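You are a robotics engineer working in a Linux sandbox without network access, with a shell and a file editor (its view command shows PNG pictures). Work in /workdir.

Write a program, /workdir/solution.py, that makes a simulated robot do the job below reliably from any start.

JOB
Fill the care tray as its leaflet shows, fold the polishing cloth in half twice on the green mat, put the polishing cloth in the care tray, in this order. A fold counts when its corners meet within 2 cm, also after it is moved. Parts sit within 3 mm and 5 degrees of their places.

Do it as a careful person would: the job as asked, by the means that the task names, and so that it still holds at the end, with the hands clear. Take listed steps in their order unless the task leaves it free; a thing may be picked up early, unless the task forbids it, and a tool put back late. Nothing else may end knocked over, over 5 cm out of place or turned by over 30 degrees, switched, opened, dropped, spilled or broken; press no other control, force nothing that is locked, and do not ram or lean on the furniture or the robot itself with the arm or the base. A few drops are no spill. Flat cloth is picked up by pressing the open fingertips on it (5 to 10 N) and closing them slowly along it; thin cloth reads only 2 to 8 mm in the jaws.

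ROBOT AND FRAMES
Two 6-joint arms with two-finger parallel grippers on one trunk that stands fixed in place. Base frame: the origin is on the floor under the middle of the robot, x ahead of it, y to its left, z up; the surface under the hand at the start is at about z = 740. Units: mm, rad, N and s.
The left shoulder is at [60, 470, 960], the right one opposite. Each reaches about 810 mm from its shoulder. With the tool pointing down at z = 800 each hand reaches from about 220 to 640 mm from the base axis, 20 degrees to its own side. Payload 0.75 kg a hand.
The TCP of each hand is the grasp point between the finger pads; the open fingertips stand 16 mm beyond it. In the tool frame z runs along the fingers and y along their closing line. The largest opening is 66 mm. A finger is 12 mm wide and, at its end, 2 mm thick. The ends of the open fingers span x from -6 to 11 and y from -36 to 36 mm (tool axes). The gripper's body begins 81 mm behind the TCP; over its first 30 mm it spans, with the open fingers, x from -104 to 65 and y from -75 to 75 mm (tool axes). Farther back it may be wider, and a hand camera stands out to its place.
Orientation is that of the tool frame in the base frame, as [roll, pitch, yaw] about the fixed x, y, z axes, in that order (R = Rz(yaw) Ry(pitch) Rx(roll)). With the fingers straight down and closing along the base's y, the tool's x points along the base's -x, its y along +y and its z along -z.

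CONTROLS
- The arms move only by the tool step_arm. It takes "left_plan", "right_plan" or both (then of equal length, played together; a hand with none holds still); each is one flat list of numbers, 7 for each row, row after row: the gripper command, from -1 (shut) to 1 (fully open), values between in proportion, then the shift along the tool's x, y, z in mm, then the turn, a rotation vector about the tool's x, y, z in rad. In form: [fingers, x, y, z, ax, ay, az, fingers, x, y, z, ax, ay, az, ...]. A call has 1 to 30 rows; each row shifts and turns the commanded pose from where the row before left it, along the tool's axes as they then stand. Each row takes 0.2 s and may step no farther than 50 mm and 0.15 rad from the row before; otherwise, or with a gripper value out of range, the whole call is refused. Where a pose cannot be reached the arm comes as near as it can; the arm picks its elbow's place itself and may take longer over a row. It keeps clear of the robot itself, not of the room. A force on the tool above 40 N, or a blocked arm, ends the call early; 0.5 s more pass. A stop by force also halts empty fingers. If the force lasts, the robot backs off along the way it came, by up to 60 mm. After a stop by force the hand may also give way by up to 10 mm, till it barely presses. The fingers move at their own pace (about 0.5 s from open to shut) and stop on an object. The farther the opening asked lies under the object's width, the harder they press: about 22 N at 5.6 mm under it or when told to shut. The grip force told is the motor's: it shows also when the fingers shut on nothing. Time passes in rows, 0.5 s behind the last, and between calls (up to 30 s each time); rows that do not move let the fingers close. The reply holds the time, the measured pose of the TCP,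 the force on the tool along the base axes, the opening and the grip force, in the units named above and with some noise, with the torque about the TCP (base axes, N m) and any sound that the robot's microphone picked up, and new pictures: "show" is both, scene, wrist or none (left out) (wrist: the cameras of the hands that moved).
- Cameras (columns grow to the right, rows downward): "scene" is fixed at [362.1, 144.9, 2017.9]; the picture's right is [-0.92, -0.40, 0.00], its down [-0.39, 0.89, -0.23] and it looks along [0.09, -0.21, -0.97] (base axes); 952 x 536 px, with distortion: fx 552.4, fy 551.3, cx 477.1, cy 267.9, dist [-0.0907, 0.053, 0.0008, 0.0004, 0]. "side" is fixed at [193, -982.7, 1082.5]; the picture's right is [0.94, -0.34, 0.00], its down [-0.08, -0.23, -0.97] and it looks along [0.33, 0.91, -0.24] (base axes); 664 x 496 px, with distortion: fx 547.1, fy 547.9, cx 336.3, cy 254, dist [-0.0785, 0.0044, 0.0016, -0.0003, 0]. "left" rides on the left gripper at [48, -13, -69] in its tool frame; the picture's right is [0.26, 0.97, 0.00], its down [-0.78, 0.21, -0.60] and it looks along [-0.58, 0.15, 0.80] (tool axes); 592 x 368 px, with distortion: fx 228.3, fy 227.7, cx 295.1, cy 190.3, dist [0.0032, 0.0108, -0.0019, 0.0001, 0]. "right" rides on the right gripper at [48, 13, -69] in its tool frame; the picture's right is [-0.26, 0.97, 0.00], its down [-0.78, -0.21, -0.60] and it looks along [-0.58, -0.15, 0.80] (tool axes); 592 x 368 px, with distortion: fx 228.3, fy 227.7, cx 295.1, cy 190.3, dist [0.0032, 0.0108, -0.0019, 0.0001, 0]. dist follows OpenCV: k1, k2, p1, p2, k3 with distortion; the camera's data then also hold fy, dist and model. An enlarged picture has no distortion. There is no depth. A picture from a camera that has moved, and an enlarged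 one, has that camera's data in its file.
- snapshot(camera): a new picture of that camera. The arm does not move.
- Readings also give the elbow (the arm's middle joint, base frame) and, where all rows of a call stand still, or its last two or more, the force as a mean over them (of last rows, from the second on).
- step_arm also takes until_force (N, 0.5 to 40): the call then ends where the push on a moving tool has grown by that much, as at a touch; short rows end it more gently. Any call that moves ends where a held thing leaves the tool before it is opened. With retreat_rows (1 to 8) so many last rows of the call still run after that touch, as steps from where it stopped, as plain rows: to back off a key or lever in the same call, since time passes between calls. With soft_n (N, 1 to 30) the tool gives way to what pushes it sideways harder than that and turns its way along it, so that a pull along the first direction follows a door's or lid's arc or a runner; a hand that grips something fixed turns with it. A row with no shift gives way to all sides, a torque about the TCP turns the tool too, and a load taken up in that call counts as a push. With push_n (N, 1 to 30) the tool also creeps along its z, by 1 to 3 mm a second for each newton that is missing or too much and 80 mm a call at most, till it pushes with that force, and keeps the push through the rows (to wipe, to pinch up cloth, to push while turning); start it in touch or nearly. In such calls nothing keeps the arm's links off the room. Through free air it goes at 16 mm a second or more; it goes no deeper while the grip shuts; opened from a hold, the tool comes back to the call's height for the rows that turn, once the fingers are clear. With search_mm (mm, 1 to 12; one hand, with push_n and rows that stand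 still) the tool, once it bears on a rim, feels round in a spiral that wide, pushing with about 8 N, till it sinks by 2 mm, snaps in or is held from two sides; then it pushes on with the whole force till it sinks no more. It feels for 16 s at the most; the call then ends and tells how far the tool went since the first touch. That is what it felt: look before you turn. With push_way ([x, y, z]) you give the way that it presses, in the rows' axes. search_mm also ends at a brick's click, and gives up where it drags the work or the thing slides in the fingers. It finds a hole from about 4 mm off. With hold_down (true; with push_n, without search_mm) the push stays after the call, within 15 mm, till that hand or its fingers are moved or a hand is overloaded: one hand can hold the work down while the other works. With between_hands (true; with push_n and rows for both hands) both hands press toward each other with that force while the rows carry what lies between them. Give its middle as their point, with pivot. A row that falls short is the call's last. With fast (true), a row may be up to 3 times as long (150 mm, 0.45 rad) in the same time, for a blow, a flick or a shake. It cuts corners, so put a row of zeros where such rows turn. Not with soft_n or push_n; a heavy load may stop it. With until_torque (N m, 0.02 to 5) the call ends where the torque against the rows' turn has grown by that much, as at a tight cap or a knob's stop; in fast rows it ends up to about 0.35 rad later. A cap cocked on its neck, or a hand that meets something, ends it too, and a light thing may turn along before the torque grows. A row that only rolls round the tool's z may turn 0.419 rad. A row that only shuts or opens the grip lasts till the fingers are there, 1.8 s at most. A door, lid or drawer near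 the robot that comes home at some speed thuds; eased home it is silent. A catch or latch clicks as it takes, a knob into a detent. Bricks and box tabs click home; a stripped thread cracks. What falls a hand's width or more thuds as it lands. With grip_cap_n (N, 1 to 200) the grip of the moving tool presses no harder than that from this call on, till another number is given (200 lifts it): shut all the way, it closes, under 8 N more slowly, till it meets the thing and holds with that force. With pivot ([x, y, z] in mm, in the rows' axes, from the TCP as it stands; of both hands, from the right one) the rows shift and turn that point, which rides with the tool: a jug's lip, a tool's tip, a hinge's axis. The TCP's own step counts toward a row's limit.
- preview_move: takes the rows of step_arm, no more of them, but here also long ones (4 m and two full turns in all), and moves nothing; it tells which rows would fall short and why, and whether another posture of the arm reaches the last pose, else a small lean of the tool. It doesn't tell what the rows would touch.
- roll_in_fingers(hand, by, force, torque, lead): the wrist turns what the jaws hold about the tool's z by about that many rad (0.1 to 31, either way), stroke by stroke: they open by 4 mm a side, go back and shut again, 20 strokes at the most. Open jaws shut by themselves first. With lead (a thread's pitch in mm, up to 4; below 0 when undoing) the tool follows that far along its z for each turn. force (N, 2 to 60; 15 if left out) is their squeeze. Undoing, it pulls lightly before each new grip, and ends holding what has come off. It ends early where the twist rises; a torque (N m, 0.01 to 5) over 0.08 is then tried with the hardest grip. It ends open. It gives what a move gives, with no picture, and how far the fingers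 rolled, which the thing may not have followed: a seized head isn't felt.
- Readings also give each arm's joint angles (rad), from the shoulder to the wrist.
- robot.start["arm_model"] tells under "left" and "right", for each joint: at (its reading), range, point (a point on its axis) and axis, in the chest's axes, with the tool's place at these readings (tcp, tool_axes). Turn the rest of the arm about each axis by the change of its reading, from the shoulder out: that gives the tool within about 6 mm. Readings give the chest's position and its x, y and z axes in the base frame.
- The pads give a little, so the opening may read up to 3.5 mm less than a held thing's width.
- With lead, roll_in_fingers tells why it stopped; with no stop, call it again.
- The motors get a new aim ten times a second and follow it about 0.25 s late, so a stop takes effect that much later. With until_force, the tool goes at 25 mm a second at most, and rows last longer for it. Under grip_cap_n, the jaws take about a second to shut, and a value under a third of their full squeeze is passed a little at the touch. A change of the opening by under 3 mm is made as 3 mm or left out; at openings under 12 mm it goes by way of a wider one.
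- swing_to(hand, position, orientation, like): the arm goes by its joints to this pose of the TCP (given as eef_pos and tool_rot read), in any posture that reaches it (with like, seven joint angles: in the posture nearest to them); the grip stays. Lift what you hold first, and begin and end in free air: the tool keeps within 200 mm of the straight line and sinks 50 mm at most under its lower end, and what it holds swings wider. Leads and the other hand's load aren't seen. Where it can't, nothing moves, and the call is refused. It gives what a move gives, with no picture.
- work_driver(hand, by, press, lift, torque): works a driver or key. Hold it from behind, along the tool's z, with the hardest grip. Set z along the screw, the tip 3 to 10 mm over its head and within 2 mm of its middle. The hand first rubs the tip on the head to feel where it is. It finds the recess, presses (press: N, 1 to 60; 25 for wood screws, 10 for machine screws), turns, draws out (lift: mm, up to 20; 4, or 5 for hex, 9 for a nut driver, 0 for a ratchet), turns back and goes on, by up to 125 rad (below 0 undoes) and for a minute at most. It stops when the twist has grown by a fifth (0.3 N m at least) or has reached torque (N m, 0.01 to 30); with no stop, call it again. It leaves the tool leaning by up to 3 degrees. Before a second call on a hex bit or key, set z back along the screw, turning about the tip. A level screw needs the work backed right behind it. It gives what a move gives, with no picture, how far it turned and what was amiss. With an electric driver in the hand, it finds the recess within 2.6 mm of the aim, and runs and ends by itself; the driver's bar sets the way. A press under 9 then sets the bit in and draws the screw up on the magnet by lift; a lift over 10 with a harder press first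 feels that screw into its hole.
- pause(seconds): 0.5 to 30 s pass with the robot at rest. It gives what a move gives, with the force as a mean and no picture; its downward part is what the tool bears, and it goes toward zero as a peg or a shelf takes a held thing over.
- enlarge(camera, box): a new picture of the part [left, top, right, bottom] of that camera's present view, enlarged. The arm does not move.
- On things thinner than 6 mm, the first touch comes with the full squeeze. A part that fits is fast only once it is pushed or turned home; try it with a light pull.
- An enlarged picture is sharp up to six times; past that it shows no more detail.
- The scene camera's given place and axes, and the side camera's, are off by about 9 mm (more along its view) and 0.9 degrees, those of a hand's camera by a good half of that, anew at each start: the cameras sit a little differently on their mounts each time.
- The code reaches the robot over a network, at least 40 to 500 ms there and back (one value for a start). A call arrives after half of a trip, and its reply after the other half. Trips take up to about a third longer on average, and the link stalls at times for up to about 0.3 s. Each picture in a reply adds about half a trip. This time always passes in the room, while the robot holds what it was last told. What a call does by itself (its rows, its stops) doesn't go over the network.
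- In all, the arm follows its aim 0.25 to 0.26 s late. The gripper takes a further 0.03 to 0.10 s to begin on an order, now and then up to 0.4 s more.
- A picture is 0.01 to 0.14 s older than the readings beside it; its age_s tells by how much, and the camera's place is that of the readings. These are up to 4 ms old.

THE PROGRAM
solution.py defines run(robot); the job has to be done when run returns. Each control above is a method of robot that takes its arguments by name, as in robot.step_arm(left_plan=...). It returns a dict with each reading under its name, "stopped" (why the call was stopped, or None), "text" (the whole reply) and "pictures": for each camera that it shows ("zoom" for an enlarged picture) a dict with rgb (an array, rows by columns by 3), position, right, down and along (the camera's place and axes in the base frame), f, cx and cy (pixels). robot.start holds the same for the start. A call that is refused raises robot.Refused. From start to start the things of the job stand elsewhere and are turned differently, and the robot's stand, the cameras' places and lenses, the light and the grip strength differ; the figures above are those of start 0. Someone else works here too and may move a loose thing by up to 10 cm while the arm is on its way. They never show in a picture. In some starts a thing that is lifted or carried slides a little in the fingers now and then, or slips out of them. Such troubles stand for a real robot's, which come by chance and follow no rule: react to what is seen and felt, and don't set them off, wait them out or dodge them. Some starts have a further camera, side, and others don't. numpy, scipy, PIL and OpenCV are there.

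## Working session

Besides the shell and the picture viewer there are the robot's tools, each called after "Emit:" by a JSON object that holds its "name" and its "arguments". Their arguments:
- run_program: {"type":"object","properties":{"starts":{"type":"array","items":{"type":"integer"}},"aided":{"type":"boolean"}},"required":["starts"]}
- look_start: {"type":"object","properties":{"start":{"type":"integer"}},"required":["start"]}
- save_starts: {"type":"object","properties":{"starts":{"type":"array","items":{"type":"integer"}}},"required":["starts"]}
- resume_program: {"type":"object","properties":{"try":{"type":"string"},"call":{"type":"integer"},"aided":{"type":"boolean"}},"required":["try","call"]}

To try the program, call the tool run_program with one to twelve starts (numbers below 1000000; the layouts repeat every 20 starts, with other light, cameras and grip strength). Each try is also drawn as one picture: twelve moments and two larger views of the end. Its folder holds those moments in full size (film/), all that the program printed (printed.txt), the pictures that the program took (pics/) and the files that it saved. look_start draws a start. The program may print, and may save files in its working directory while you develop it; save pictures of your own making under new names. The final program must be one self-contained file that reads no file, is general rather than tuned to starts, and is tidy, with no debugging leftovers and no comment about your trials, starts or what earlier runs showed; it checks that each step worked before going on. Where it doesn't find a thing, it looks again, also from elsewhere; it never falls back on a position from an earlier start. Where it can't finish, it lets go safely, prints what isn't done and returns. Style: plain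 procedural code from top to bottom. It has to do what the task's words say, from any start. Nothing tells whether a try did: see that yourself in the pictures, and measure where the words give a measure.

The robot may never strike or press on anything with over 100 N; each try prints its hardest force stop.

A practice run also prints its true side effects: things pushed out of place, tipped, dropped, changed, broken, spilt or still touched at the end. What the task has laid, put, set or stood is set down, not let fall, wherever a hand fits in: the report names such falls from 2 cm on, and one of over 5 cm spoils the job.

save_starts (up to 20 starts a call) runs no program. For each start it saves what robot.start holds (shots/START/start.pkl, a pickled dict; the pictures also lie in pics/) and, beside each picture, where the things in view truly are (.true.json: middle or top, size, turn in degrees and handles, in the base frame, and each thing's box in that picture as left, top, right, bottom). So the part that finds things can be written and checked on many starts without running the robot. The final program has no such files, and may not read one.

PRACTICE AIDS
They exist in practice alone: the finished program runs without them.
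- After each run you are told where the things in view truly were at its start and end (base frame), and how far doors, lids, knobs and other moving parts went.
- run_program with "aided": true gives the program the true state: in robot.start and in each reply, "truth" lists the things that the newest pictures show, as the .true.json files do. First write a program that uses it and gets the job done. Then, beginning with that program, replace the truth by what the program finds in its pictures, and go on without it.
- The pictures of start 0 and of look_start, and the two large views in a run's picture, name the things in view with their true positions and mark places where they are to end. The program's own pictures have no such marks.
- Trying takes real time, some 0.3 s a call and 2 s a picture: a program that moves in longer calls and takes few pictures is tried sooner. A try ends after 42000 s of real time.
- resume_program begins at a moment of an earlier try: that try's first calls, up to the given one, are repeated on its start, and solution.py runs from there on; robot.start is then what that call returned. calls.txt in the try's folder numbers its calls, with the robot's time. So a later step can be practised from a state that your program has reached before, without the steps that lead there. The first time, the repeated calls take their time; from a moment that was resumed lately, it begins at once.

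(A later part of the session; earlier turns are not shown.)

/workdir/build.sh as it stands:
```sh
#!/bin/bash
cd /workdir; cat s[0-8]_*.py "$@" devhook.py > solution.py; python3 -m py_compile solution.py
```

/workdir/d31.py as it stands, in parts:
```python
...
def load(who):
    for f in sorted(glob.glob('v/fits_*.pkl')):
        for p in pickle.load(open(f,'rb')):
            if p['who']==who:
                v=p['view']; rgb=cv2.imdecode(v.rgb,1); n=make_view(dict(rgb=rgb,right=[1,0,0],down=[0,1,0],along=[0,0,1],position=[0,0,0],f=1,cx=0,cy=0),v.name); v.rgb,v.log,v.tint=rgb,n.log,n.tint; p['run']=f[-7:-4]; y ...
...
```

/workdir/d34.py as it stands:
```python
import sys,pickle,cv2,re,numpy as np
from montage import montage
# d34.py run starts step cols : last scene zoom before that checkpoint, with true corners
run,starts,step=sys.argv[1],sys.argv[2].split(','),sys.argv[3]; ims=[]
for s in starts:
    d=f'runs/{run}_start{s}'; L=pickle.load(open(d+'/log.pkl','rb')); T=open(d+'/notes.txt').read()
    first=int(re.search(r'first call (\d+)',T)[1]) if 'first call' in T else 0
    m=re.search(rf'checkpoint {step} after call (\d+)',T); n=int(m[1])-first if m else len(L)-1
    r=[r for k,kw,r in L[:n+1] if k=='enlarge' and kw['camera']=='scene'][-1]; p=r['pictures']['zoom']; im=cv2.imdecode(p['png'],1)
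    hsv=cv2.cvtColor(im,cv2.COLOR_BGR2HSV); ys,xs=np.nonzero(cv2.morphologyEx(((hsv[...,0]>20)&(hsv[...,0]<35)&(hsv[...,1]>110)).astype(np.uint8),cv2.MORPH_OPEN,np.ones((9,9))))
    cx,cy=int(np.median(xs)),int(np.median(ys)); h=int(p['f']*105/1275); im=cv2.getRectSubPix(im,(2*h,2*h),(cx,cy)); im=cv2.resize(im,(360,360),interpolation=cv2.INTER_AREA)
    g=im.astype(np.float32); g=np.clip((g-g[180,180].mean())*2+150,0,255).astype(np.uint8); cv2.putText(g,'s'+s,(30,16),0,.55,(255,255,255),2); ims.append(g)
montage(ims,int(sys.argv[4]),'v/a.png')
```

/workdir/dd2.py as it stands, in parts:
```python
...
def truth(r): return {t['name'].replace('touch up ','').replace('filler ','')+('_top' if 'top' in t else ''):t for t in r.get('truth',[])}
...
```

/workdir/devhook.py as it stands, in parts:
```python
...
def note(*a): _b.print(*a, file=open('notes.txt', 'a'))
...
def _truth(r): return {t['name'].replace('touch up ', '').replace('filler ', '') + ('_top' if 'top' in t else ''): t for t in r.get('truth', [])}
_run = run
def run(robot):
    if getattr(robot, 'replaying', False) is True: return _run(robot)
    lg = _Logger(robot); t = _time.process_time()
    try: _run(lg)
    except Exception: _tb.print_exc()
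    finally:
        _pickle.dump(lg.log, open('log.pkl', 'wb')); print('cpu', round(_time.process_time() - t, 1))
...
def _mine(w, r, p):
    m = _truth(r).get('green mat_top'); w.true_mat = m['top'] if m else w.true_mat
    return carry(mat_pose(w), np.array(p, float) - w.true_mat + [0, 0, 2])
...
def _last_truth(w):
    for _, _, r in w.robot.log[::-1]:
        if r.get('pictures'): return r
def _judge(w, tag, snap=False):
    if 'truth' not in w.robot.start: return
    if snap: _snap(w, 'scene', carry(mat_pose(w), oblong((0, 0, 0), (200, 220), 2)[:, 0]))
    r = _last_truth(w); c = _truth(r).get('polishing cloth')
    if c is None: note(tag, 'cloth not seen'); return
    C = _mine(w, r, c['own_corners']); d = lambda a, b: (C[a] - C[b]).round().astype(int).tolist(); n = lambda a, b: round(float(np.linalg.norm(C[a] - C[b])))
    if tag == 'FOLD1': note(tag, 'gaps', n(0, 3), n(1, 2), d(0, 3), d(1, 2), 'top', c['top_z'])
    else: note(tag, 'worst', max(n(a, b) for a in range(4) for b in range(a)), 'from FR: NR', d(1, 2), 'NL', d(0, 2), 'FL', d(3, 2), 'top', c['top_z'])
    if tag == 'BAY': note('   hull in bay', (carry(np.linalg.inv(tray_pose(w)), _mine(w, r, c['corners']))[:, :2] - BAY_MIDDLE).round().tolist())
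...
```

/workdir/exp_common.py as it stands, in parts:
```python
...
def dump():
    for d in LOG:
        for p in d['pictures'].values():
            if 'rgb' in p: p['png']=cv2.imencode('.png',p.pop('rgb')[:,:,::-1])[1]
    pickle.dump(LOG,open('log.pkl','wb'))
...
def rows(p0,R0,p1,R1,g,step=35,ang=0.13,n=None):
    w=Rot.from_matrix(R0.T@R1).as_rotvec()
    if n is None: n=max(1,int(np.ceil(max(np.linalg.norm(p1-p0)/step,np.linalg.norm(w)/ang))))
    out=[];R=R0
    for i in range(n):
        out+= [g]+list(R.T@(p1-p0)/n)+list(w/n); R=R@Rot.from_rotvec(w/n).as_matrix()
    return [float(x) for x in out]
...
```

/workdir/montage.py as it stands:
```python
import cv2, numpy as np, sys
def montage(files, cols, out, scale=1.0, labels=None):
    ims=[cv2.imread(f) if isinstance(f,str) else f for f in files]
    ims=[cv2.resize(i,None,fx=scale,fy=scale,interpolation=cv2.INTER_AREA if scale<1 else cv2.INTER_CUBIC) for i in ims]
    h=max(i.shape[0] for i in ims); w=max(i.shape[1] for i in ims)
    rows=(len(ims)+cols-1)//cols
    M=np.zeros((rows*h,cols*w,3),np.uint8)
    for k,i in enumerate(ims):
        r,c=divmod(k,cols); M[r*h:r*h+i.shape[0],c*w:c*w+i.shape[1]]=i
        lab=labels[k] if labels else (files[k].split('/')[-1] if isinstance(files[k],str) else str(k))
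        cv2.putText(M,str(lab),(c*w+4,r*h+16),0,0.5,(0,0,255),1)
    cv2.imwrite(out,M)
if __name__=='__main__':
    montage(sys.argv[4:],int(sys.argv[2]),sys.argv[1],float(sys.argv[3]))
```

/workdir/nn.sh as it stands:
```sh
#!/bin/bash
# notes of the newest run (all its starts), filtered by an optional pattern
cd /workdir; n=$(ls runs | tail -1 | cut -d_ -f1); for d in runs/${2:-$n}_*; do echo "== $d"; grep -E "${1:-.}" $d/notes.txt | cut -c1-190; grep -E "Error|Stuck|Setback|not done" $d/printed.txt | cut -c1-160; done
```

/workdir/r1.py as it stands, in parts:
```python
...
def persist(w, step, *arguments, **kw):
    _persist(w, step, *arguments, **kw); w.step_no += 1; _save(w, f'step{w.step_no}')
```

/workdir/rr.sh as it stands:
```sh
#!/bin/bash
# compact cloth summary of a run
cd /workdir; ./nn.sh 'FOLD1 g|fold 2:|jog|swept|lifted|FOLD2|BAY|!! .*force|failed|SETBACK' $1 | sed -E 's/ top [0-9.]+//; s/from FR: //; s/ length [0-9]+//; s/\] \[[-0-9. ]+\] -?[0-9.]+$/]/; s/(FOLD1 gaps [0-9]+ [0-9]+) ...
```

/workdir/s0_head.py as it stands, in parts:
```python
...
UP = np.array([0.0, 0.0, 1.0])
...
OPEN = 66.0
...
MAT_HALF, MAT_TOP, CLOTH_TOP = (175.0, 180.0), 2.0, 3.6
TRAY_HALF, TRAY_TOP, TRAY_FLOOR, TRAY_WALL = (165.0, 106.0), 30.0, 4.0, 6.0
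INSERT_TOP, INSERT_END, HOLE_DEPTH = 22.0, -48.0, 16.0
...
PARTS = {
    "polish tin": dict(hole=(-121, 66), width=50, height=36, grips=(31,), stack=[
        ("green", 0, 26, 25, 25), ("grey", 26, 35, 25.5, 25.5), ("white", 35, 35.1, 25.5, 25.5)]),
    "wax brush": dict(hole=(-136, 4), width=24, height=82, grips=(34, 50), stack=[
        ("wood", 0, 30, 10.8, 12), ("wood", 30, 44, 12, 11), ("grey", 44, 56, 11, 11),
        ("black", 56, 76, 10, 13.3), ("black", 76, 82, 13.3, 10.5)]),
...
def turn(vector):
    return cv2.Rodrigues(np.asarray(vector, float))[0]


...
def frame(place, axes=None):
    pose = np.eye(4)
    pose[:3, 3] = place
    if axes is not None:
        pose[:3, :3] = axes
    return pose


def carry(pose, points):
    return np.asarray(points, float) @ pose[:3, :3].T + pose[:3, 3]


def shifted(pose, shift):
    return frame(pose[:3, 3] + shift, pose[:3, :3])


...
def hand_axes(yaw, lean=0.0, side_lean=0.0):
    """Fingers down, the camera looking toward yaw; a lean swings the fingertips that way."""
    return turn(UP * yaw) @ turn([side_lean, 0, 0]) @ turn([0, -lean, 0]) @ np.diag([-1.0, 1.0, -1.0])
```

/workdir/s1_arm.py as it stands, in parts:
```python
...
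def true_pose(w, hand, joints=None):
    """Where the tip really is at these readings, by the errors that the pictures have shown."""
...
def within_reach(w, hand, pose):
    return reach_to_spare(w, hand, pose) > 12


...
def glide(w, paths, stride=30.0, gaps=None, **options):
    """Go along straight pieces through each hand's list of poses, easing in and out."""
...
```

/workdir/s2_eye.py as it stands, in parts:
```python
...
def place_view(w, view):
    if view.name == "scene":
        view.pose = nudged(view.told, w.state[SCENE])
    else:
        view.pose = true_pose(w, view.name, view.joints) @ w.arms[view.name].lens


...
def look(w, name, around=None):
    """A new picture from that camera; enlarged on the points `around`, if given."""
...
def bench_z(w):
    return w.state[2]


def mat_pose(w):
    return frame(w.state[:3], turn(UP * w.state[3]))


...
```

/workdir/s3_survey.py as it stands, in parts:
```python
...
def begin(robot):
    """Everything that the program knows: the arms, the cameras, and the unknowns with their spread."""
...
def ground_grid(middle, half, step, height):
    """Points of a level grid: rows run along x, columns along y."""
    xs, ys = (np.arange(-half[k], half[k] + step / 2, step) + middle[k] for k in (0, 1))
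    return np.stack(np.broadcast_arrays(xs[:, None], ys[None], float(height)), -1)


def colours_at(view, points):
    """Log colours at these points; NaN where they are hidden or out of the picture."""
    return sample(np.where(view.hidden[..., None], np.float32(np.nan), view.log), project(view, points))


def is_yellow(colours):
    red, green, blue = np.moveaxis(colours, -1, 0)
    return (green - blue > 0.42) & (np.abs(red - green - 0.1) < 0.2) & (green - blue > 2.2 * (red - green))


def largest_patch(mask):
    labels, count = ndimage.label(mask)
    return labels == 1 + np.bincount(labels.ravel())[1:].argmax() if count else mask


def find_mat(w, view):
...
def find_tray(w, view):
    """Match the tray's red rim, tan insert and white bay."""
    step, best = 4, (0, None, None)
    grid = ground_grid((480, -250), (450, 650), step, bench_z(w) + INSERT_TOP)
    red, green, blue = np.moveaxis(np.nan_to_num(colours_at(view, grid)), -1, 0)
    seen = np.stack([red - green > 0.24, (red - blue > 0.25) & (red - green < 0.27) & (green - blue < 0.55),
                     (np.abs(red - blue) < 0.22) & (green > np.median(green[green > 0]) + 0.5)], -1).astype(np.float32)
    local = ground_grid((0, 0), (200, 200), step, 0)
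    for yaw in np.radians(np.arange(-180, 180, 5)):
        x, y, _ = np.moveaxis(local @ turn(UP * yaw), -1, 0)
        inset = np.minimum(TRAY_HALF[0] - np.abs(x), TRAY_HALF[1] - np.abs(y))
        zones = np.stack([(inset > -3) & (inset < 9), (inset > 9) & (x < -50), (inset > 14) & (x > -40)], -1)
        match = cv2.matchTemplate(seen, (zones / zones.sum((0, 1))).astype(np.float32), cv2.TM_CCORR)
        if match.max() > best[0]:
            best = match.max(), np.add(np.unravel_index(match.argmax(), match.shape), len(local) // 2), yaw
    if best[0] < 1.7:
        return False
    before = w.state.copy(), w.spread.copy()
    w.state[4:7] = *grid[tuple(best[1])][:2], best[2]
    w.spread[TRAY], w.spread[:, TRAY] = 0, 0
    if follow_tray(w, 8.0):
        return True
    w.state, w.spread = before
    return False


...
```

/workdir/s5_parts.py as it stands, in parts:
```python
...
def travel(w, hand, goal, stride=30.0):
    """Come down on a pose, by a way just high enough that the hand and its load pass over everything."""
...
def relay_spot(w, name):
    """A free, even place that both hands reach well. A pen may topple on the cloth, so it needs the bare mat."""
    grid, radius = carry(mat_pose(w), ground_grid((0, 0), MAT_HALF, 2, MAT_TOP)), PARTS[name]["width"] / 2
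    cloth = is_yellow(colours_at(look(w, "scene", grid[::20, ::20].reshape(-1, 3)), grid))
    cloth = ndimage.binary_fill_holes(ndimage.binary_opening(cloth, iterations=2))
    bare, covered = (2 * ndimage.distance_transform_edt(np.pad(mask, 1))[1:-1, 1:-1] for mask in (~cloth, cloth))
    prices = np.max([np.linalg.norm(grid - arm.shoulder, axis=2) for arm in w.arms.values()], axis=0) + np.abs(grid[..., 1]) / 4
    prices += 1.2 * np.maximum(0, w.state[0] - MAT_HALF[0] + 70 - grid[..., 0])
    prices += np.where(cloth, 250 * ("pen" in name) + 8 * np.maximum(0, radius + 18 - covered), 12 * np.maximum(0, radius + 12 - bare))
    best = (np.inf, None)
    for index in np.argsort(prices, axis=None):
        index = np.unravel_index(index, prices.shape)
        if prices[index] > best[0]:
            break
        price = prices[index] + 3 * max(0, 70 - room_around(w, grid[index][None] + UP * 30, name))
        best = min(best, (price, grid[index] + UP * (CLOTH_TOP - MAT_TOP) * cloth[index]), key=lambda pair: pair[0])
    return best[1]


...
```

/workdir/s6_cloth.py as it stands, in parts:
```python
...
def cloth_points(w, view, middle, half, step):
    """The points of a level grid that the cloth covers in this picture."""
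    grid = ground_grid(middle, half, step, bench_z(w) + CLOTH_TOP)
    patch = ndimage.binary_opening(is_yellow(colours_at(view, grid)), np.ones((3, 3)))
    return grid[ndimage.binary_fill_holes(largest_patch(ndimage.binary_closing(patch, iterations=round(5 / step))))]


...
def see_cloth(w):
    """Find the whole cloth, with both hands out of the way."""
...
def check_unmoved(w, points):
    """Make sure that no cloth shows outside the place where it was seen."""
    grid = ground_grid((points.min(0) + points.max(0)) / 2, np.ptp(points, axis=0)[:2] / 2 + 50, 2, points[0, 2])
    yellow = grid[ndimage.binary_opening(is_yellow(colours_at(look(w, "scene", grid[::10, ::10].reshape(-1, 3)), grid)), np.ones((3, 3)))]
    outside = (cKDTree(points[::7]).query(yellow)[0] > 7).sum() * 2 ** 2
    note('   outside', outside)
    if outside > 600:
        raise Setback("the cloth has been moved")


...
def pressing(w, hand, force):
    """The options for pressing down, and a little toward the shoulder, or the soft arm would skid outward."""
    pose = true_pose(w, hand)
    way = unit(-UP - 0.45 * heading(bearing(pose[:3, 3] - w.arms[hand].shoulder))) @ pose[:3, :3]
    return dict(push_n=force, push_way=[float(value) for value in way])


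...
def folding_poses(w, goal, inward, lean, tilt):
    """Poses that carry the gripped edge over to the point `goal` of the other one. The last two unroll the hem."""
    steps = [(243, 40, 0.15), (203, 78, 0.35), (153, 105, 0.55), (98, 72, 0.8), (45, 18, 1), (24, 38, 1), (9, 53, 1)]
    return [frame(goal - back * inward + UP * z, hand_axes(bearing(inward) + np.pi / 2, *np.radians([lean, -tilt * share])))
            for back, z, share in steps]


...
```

```bash
cd /workdir && ./rr.sh 085 | cut -c1-260
```

```text
085_start180  raise Stuck("the cloth is out of reach") <run_path>.Stuck: the cloth is out of reach
085_start181  raise Stuck("the cloth is out of reach") <run_path>.Stuck: the cloth is out of reach
085_start182 FOLD1 gaps 3 2 fold 2: left lean 0 tilt 24 pull 30  jog 1.7 [-0.3 38.4]  swept [22.2 34.8]  lifted 2.6 33 FOLD1 gaps 5 5
      FOLD2 worst 24 NR [-1,-5,-2] NL [-19,5,10] FL [-3,-5,12]
      FOLD2 smooth2 worst 17 NR [-1,-5,-2] NL [-3,9,8] FL [-3,-5,11]  jog 2.4 [ 1.8 40.2]  swept [25.1 37.8]  lifted 3.7 33
      BAY worst 21 NR [3,6,-2] NL [8,19,5] FL [5,2,6]
085_start183 FOLD1 gaps 2 4 fold 2: left lean 6 tilt 6 pull 30  jog 1.1 [ 4.2 41.7]  swept [23. 37.]  lifted 2.5 34 FOLD1 gaps 9 11
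      FOLD2 worst 19 NR [-3,-10,-1] NL [-9,2,6] FL [-4,-16,7]
      FOLD2 smooth0 worst 19 NR [-3,-10,-1] NL [-2,3,6] FL [-2,-16,7]  jog 2.7 [-2.1 35.9]  swept [22.2 34.2]  lifted 3.5 33
      BAY worst 20 NR [2,5,-2] NL [8,7,6] FL [1,-12,3]
085_start184 FOLD1 gaps 28 6 fold 2: left lean 0 tilt 24 pull 60  jog 1.4 [-0.2 37.9]  swept [22.2 35.4]  lifted 4.3 33 FOLD1 gaps 30 4
      FOLD2 worst 35 NR [0,4,-2] NL [-31,6,14] FL [-3,-5,4]
      FOLD2 smooth1 worst 31 NR [0,4,-2] NL [-27,5,13] FL [0,-4,5]  jog 2.5 [ 0.6 39.1]  swept [24.3 38.2]  lifted 3.8 33
      BAY worst 21 NR [4,10,-2] NL [-15,5,6] FL [3,1,5]
085_start185 FOLD1 gaps 1 2 fold 2: left lean 0 tilt 24 pull 30  jog 1.2 [-2.2 36.5]  swept [28. 40.6]  lifted 6.4 10 FOLD1 gaps 3 4
      FOLD2 worst 12 NR [0,-3,-1] NL [-2,5,8] FL [-1,0,4]
      FOLD2 smooth2 worst 12 NR [0,-3,-1] NL [-1,6,7] FL [-1,1,4]  jog 2.9 [ 1. 39.7]  swept [17.3 32.1]  lifted 6.9 14
      BAY worst 13 NR [-3,1,-2] NL [4,9,5] FL [2,4,2]
085_start186 FOLD1 gaps 2 5 fold 2: left lean 0 tilt 24 pull 30  jog 1.6 [ 0.3 38. ]  swept [22.6 35.5]  lifted 3.1 33 FOLD1 gaps 7 14
      FOLD2 worst 28 NR [-9,-9,-1] NL [-13,16,10] FL [-5,-3,10]
      FOLD2 smooth0 worst 26 NR [-9,-9,-1] NL [-11,16,7] FL [-4,-3,8]  jog 3.1 [-0.4 38.7]  swept [28.9 42. ]  lifted 3.7 33
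      BAY worst 24 NR [-8,-2,-1] NL [-4,20,7] FL [-4,2,7]
085_start187 FOLD1 gaps 2 4 fold 2: left lean 0 tilt 18 pull 0  jog 1.8 [ 1.2 39.1]  swept [15.6 29.9]  lifted 2.9 26
      FOLD2 worst 21 NR [0,-4,-2] NL [-13,7,5] FL [-8,-13,5]
      FOLD2 smooth1 worst 21 NR [0,-4,-2] NL [-6,8,5] FL [-8,-13,4]  jog 3.0 [-0. 38.4]  swept [24.5 37.8]  lifted 3.8 26
      BAY worst 18 NR [0,2,-2] NL [1,6,4] FL [-5,-11,2]
085_start188 FOLD1 gaps 2 3 fold 2: left lean 0 tilt 0 pull 60  jog 1.5 [ 5.3 42.7]  swept [23.1 36.2]  lifted 4.7 32 FOLD1 gaps 1 3
      FOLD2 worst 13 NR [0,-2,-2] NL [-7,-2,9] FL [-7,-7,5]
      FOLD2 smooth2 worst 10 NR [0,-2,-2] NL [-2,1,6] FL [-6,-7,3]  jog 2.7 [-3.2 34.7]  swept [22.3 35.8]  lifted 3.5 32
      BAY worst 10 NR [0,4,-2] NL [0,3,6] FL [-2,-4,3]
085_start189 FOLD1 gaps 2 2 fold 2: left lean 0 tilt 18 pull 60  jog 1.6 [ 2.5 40.3]  swept [21.4 37. ]  lifted 3.0 28 FOLD1 gaps 9 6
      FOLD2 worst 18 NR [-2,-6,-1] NL [-10,8,6] FL [-2,-7,3]
      FOLD2 smooth0 worst 21 NR [-2,-6,-1] NL [4,13,5] FL [0,-7,5]  jog 2.6 [-0.7 38.2]  swept [26.6 40.8]  lifted 4.0 28
      BAY worst 25 NR [0,-1,-2] NL [8,21,6] FL [1,-1,4]
085_start190 SETBACK the cloth was not found 56 FOLD1 gaps 288 286  raise Stuck(f"the cloth is {shape} instead of {after}") <run_path>.Stuck: the cloth is rumpled instead of folded once
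085_start191 FOLD1 gaps 3 2 fold 2: left lean 0 tilt 18 pull 60  jog 1.6 [ 1.7 39.2]  swept [21.4 34.8]  lifted 3.1 10 FOLD1 gaps 10 9
      FOLD2 worst 19 NR [-2,-8,-1] NL [-8,-1,5] FL [-7,-17,6]
      FOLD2 smooth2 worst 24 NR [-2,-8,-1] NL [7,3,4] FL [-7,-17,4]  jog 3.4 [-0.8 37.4]  swept [24.2 36.4]  lifted 3.6 34
      BAY worst 24 NR [-4,-3,-2] NL [12,2,3] FL [-3,-17,1] 
```

```bash
cd /workdir && python3 - <<'E'
import re
s=open('s3_survey.py').read()
old=s[s.index("def is_yellow"):s.index("def largest_patch")]
new='''def is_cloth(w, view, points):
    """Which of these points the picture shows in the cloth's yellow."""
    red, green, blue = np.moveaxis(colours_at(view, points), -1, 0)
    _, redness, blueness = w.casts[view.name]
    return (blue - green - blueness < -0.38) & (np.abs(red - green - redness - 0.31) < 0.2)


'''
s=s.replace(old,new); open('s3_survey.py','w').write(s)
s=open('s5_parts.py').read()
s=s.replace('cloth = is_yellow(colours_at(look(w, "scene", grid[::20, ::20].reshape(-1, 3)), grid))','cloth = is_cloth(w, look(w, "scene", grid[::20, ::20].reshape(-1, 3)), grid)'); open('s5_parts.py','w').write(s)
s=open('s6_cloth.py').read()
s=s.replace('is_yellow(colours_at(view, grid))','is_cloth(w, view, grid)').replace('is_yellow(colours_at(look(w, "scene", grid[::10, ::10].reshape(-1, 3)), grid))','is_cloth(w, look(w, "scene", grid[::10, ::10].reshape(-1, 3)), grid)'); open('s6_cloth.py','w').write(s)
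E
grep -n "is_yellow\|is_cloth" s[0-8]_*.py; cat d38.py
```

```text
s3_survey.py:28:def is_cloth(w, view, points):
s5_parts.py:220:    cloth = is_cloth(w, look(w, "scene", grid[::20, ::20].reshape(-1, 3)), grid)
s6_cloth.py:6:    patch = ndimage.binary_opening(is_cloth(w, view, grid), np.ones((3, 3)))
s6_cloth.py:49:    yellow = grid[ndimage.binary_opening(is_cloth(w, look(w, "scene", grid[::10, ::10].reshape(-1, 3)), grid), np.ones((3, 3)))]
from dd2 import *
S=pickle.load(open('v/starts.pkl','rb')); rows=[]
for n,(st,T) in sorted(S.items()):
    t=truth({'truth':T}); w=begin(SimpleNamespace(start=st)); v=w.lenses['scene']; place_view(w,v)
    ok=find_mat(w,v)
    m=t.get('green mat_top'); c=t.get('polishing cloth')
    if m is None or c is None: print(n,'no truth',ok); continue
    err=np.linalg.norm(w.state[:2]-m['top'][:2])
    if not ok or err>60: print(n,'mat',ok,round(err)); continue
    C=carry(mat_pose(w),np.array(c['own_corners'])-m['top']+[0,0,2]); u=np.linspace(.05,.95,30)[:,None,None]; q=np.linspace(.05,.95,30)[None,:,None]
    P=(C[0]*(1-u)+C[1]*u)*(1-q)+(C[3]*(1-u)+C[2]*u)*q
    tint=sample(v.tint,project(v,P)).reshape(-1,3); tint=tint[tint[:,2]<np.nanmin(tint[:,2])+.6]; cast=w.casts['scene']
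    tray=mat_pose(w)@frame((0,-305,0))
    f=lambda pts:np.nanmedian(sample(v.tint,project(v,carry(tray,pts))).reshape(-1,3),axis=0)-cast
    ins=f(np.array([(-95,y,22) for y in range(-90,30,5)]+[(x,66,22) for x in range(-88,-55,3)])); rim=f(oblong(UP*30,(162,103),30)[:,0]); bay=f(ground_grid((56,0),(60,60),10,4))
    rows.append(np.r_[n,cast,np.median(tint,0)-cast,ins,rim,bay,len(tint)])
R=np.array(rows); np.save('v/col.npy',R)
for k,name in enumerate(['cast','cloth','insert','rim','bay']):
    print(name); print(np.nanpercentile(R[:,1+3*k:4+3*k],[0,2,10,50,90,98,100],axis=0).T)
print(len(R))
```

```bash
cd /workdir && cat > d39.py <<'E'
from dd2 import *
S=pickle.load(open('v/starts.pkl','rb')); rows=[]
def score(w,view,rel):
    step, best = 4, (0, None, None)
    grid = ground_grid((480, -250), (450, 650), step, bench_z(w) + INSERT_TOP)
    c=np.nan_to_num(colours_at(view, grid))
    if rel:
        red, green, blue = np.moveaxis(c-[w.casts['scene'][1],0,w.casts['scene'][2]], -1, 0)
        seen = np.stack([red - green > 0.4, (red - blue > 0.32) & (red - green < 0.43) & (green - blue < 0.4),
                     (np.abs(red - blue-0.1) < 0.16) & (green > np.median(green[green > 0]) + 0.5)], -1).astype(np.float32)
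    else:
        red, green, blue = np.moveaxis(c, -1, 0)
        seen = np.stack([red - green > 0.24, (red - blue > 0.25) & (red - green < 0.27) & (green - blue < 0.55),
                     (np.abs(red - blue) < 0.22) & (green > np.median(green[green > 0]) + 0.5)], -1).astype(np.float32)
    local = ground_grid((0, 0), (200, 200), step, 0)
    for yaw in np.radians(np.arange(-180, 180, 5)):
        x, y, _ = np.moveaxis(local @ turn(UP * yaw), -1, 0)
        inset = np.minimum(TRAY_HALF[0] - np.abs(x), TRAY_HALF[1] - np.abs(y))
        zones = np.stack([(inset > -3) & (inset < 9), (inset > 9) & (x < -50), (inset > 14) & (x > -40)], -1)
        match = cv2.matchTemplate(seen, (zones / zones.sum((0, 1))).astype(np.float32), cv2.TM_CCORR)
        if match.max() > best[0]:
            best = match.max(), np.add(np.unravel_index(match.argmax(), match.shape), len(local) // 2), yaw
    return best[0], grid[tuple(best[1])][:2], best[2]
for n,(st,T) in sorted(S.items()):
    t=truth({'truth':T}); w=begin(SimpleNamespace(start=st)); v=w.lenses['scene']; place_view(w,v)
    ok=find_mat(w,v); m=t.get('green mat_top')
    if not ok or m is None or np.linalg.norm(w.state[:2]-m['top'][:2])>60: continue
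    r=[n,*w.casts['scene'][1:]]
    for rel in (0,1):
        s,p,yaw=score(w,v,rel); r+=[s,np.linalg.norm(p-carry(mat_pose(w),(0,-305,0))[:2])]
    rows.append(r)
R=np.array(rows); print(len(R)); print(np.percentile(R[:,1:],[0,2,10,50,90,100],axis=0)); print(R[np.argsort(R[:,3])[:8]]); print(R[np.argsort(R[:,5])[:8]])
E
python3 d39.py
```

```text
99
[[-0.28 -0.18  1.29  0.74  1.47  0.17]
 [-0.27 -0.14  1.41  1.35  1.56  0.25]
 [-0.24 -0.12  1.57  1.95  1.68  1.35]
 [-0.2  -0.08  2.21  3.47  2.3   3.01]
 [-0.16 -0.05  2.78  5.68  2.81  5.03]
 [-0.05 -0.01  2.9   8.16  2.91  6.22]]
[[308.    -0.27  -0.06   1.29   4.87   1.62   1.57]
 [184.    -0.2   -0.08   1.4    3.31   1.47   3.31]
 [327.    -0.27  -0.04   1.41   4.22   1.93   1.57]
 [344.    -0.23  -0.09   1.42   4.59   1.74   4.56]
 [189.    -0.24  -0.05   1.43   4.05   1.64   4.05]
 [307.    -0.24  -0.01   1.45   4.55   1.81   2.95]
 [160.    -0.22  -0.08   1.5    4.55   1.63   4.55]
 [349.    -0.2   -0.09   1.5    1.87   1.54   1.87]]
[[184.    -0.2   -0.08   1.4    3.31   1.47   3.31]
 [349.    -0.2   -0.09   1.5    1.87   1.54   1.87]
 [ 18.    -0.17  -0.12   1.56   5.97   1.56   3.09]
 [  2.    -0.2   -0.06   1.58   2.84   1.59   2.84]
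 [  1.    -0.11  -0.13   1.61   2.86   1.6    4.7 ]
 [308.    -0.27  -0.06   1.29   4.87   1.62   1.57]
 [342.    -0.22  -0.08   1.53   2.61   1.63   2.61]
 [160.    -0.22  -0.08   1.5    4.55   1.63   4.55]]
```

```bash
cd /workdir && python3 - <<'E'
s=open('s3_survey.py').read()
old=s[s.index("def is_cloth"):s.index("def largest_patch")]
new='''def against_mat(w, view, points):
    """The log red, green and blue at these points, balanced so that the mat would be grey."""
    return np.moveaxis(colours_at(view, points) - w.casts[view.name][[1, 0, 2]] * [1, 0, 1], -1, 0)


def is_cloth(w, view, points):
    red, green, blue = against_mat(w, view, points)
    return (green - blue > 0.38) & (np.abs(red - green - 0.31) < 0.2)


'''
s=s.replace(old,new)
old=s[s.index("    red, green, blue = np.moveaxis(np.nan_to_num(colours_at(view, grid)), -1, 0)\n    seen"):s.index("    local = ground_grid((0, 0), (200, 200), step, 0)")]
new='''    red, green, blue = np.nan_to_num(against_mat(w, view, grid))
    seen = np.stack([red - green > 0.4, (red - blue > 0.32) & (red - green < 0.43) & (green - blue < 0.4),
                     (np.abs(red - blue - 0.1) < 0.16) & (green > np.median(green[green > 0]) + 0.5)], -1).astype(np.float32)
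'''
s=s.replace(old,new); open('s3_survey.py','w').write(s)
E
python3 d34.py 085 182,183,184,185,186,187,188,189,191 fold2 3
```

```text
(no output)
```

View /workdir/v/a.png

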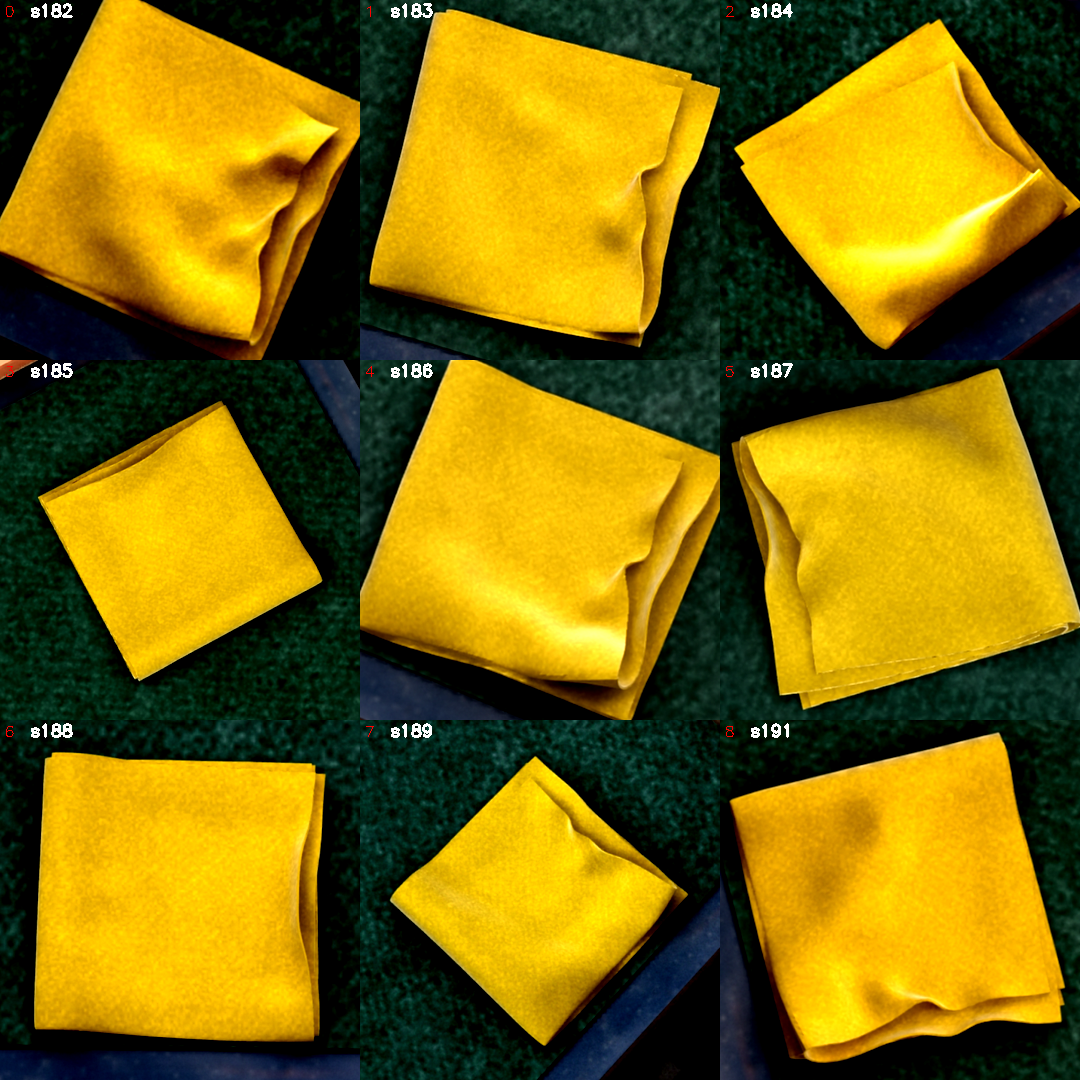

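```bash
cd /workdir && ./nn.sh 'down \[|drawn|FOLD2' 085 | grep -v "raise\|run_path" | sed -E 's/from FR: //; s/ top .*//' | tr '\n' ' ' | sed 's/== runs\//\n/g' | cut -c1-260; ls runs | tail -3; du -sh runs; df -h /workdir | tail -1
```

```text
085_start180 
085_start181 
085_start182 FOLD2 worst 24 NR [-1, -5, -2] NL [-19, 5, 10] FL [-3, -5, 12]    down [-110.1   25.3   13.9]    drawn [ 9.2 19.6 15.9] FOLD2 smooth2 worst 17 NR [-1, -5, -2] NL [-3, 9, 8] FL [-3, -5, 11] 
085_start183 FOLD2 worst 19 NR [-3, -10, -1] NL [-9, 2, 6] FL [-4, -16, 7]    down [-29.9  23.2  10.4]    drawn [-22.4  22.2   8.6] FOLD2 smooth0 worst 19 NR [-3, -10, -1] NL [-2, 3, 6] FL [-2, -16, 7] 
085_start184 FOLD2 worst 35 NR [0, 4, -2] NL [-31, 6, 14] FL [-3, -5, 4]    down [-34.1  21.4   8.3]    drawn [-29.2  24.1   7.4] FOLD2 smooth1 worst 31 NR [0, 4, -2] NL [-27, 5, 13] FL [0, -4, 5] 
085_start185 FOLD2 worst 12 NR [0, -3, -1] NL [-2, 5, 8] FL [-1, 0, 4]    down [-113.    19.3   11.6]    drawn [ 6.2 13.  10.9] FOLD2 smooth2 worst 12 NR [0, -3, -1] NL [-1, 6, 7] FL [-1, 1, 4] 
085_start186 FOLD2 worst 28 NR [-9, -9, -1] NL [-13, 16, 10] FL [-5, -3, 10]    down [-30.3  24.5  10.7]    drawn [-21.6  20.    8.4] FOLD2 smooth0 worst 26 NR [-9, -9, -1] NL [-11, 16, 7] FL [-4, -3, 8] 
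085_start187 FOLD2 worst 21 NR [0, -4, -2] NL [-13, 7, 5] FL [-8, -13, 5]    down [-33.7  19.7   8. ]    drawn [-27.7  20.8   8.2] FOLD2 smooth1 worst 21 NR [0, -4, -2] NL [-6, 8, 5] FL [-8, -13, 4] 
085_start188 FOLD2 worst 13 NR [0, -2, -2] NL [-7, -2, 9] FL [-7, -7, 5]    down [-112.7   21.8   11.6]    drawn [ 6.1 13.3 10.4] FOLD2 smooth2 worst 10 NR [0, -2, -2] NL [-2, 1, 6] FL [-6, -7, 3] 
085_start189 FOLD2 worst 18 NR [-2, -6, -1] NL [-10, 8, 6] FL [-2, -7, 3]    down [-34.   21.2   7.3]    drawn [-21.2  22.6   8.2] FOLD2 smooth0 worst 21 NR [-2, -6, -1] NL [4, 13, 5] FL [0, -7, 5] 
085_start190 
085_start191 FOLD2 worst 19 NR [-2, -8, -1] NL [-8, -1, 5] FL [-7, -17, 6]    down [-113.4   22.    14.9]    drawn [ 6.1 13.6 10.2] FOLD2 smooth2 worst 24 NR [-2, -8, -1] NL [7, 3, 4] FL [-7, -17, 4] 
085_start189
085_start190
085_start191
16G	runs
/dev/vda        252G   18G   64G  23% /
```

```bash
cd /workdir && cp s6_cloth.py old_s6_085.txt && python3 - <<'E'
s=open('s6_cloth.py').read()
s=s.replace("(98, 72, 0.8), (45, 18, 1), (24, 38, 1), (9, 53, 1)]","(102, 72, 0.8), (51, 18, 1), (30, 38, 1), (15, 53, 1)]")
open('s6_cloth.py','w').write(s)
E
cat > q18.py <<'E'
_CORN = []
def open_corner(w, corners, points):
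    inward = w.lower_edge[1]; far = np.cross(inward, UP)
    near = points[np.linalg.norm(points - corners[2], axis=1) < 45]
    return frame(far * (near @ far).max() + inward * (near @ inward).min() + UP * (bench_z(w) + MAT_TOP), np.c_[far, inward, UP])
def collect(w, corner, tag):
    box = carry(corner, [(x, y, z) for x in (-60, 12) for y in (-12, 50) for z in (0, 12)])
    def keep(kind, v):
        r = _last_truth(w); c = _truth(r).get('polishing cloth')
        C = carry(np.linalg.inv(corner), _mine(w, r, c['own_corners'])) if c else None
        _CORN.append(dict(tag=tag, kind=kind, corner=corner, pose=v.pose, focal=v.focal, centre=v.centre, png=cv2.imencode('.png', v.rgb)[1], hidden=np.packbits(v.hidden), cast=w.casts[v.name], C=C))
        return C
    C = keep('scene', look(w, 'scene', box))
    w.arms['right'].gap = OPEN
    for kind, spot, yaw in (('y0', (-10, 18, 50), 0), ('y90', (-22, 15, 50), 90)):
        for lean in np.radians([0, 10, 20, 30]):
            pose = corner @ frame(spot, hand_axes(np.radians(yaw), lean))
            if within_reach(w, 'right', pose):
                travel(w, 'right', pose); keep(kind, look(w, 'right', box)); break
    _pickle.dump(_CORN, open('corn.pkl', 'wb'))
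    return C
def drag(w, corner, spot, shift):
    hand = 'right'
    for lean in np.radians([0, 6, 12, 18, 24, 30, 38]):
        pose = corner @ frame(spot, hand_axes(0, lean))
        if within_reach(w, hand, pose): break
    w.arms[hand].gap = 0.0
    travel(w, hand, shifted(pose, UP * 22)); glide(w, {hand: [shifted(pose, UP * 14)]}, 4)
    glide(w, {hand: [pose]}, 3, until_force=3)
    first = true_pose(w, hand); goal = first[:3, 3] + corner[:3, :3] @ shift
    for _ in range(3):
        rest = (goal - true_pose(w, hand)[:3, 3]) * [1, 1, 0]
        if np.linalg.norm(rest) < 2.5: break
        glide(w, {hand: [shifted(true_pose(w, hand), rest)]}, 3, **pressing(w, hand, 2.0))
        note('   drawn', shift[:2].round(), ((true_pose(w, hand) - first)[:3, 3] @ corner[:3, :3]).round(1), 'z', round(first[2, 3] - corner[2, 3], 1))
    glide(w, {hand: [shifted(true_pose(w, hand), UP * 30)]}, 8)
def square(w):
    for k in range(4):
        corners, points = see_cloth(w); corner = open_corner(w, corners, points)
        if k: _judge(w, f'FOLD2 sq{k}')
        C = collect(w, corner, k); top = C[0] * [1, 1, 0]
        shift = np.array([-4.0, 5, 0]) - top
        note('   corner', C[:, :2].round().astype(int).tolist())
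        if np.linalg.norm(shift) < 5 or k == 3: return
        drag(w, corner, top + (-28, 25, 0), shift)
def run(robot):
    w = begin(robot); persist(w, survey)
    for name in PARTS: persist(w, bring_to_tray, name)
    persist(w, change_cloth, fold_first, "flat", "folded once")
    persist(w, change_cloth, fold_second, "folded once", "folded twice")
    persist(w, square)
    persist(w, change_cloth, stow_cloth, "folded twice", "in the tray")
E
cat r1.py | head -20; sed -i 's/^def run(robot):$/def run(robot):/' q18.py; (cat r1.py; cat q18.py) > q18full.py; ./build.sh q18full.py && echo ok
```

```text
_begin, _persist = begin, persist
def begin(robot):
    w = _begin(robot); m = _truth(robot.start).get('green mat_top'); w.true_mat = m['top'] if m else None; w.step_no = 0
    return w
def persist(w, step, *arguments, **kw):
    _persist(w, step, *arguments, **kw); w.step_no += 1; _save(w, f'step{w.step_no}')
ok
```

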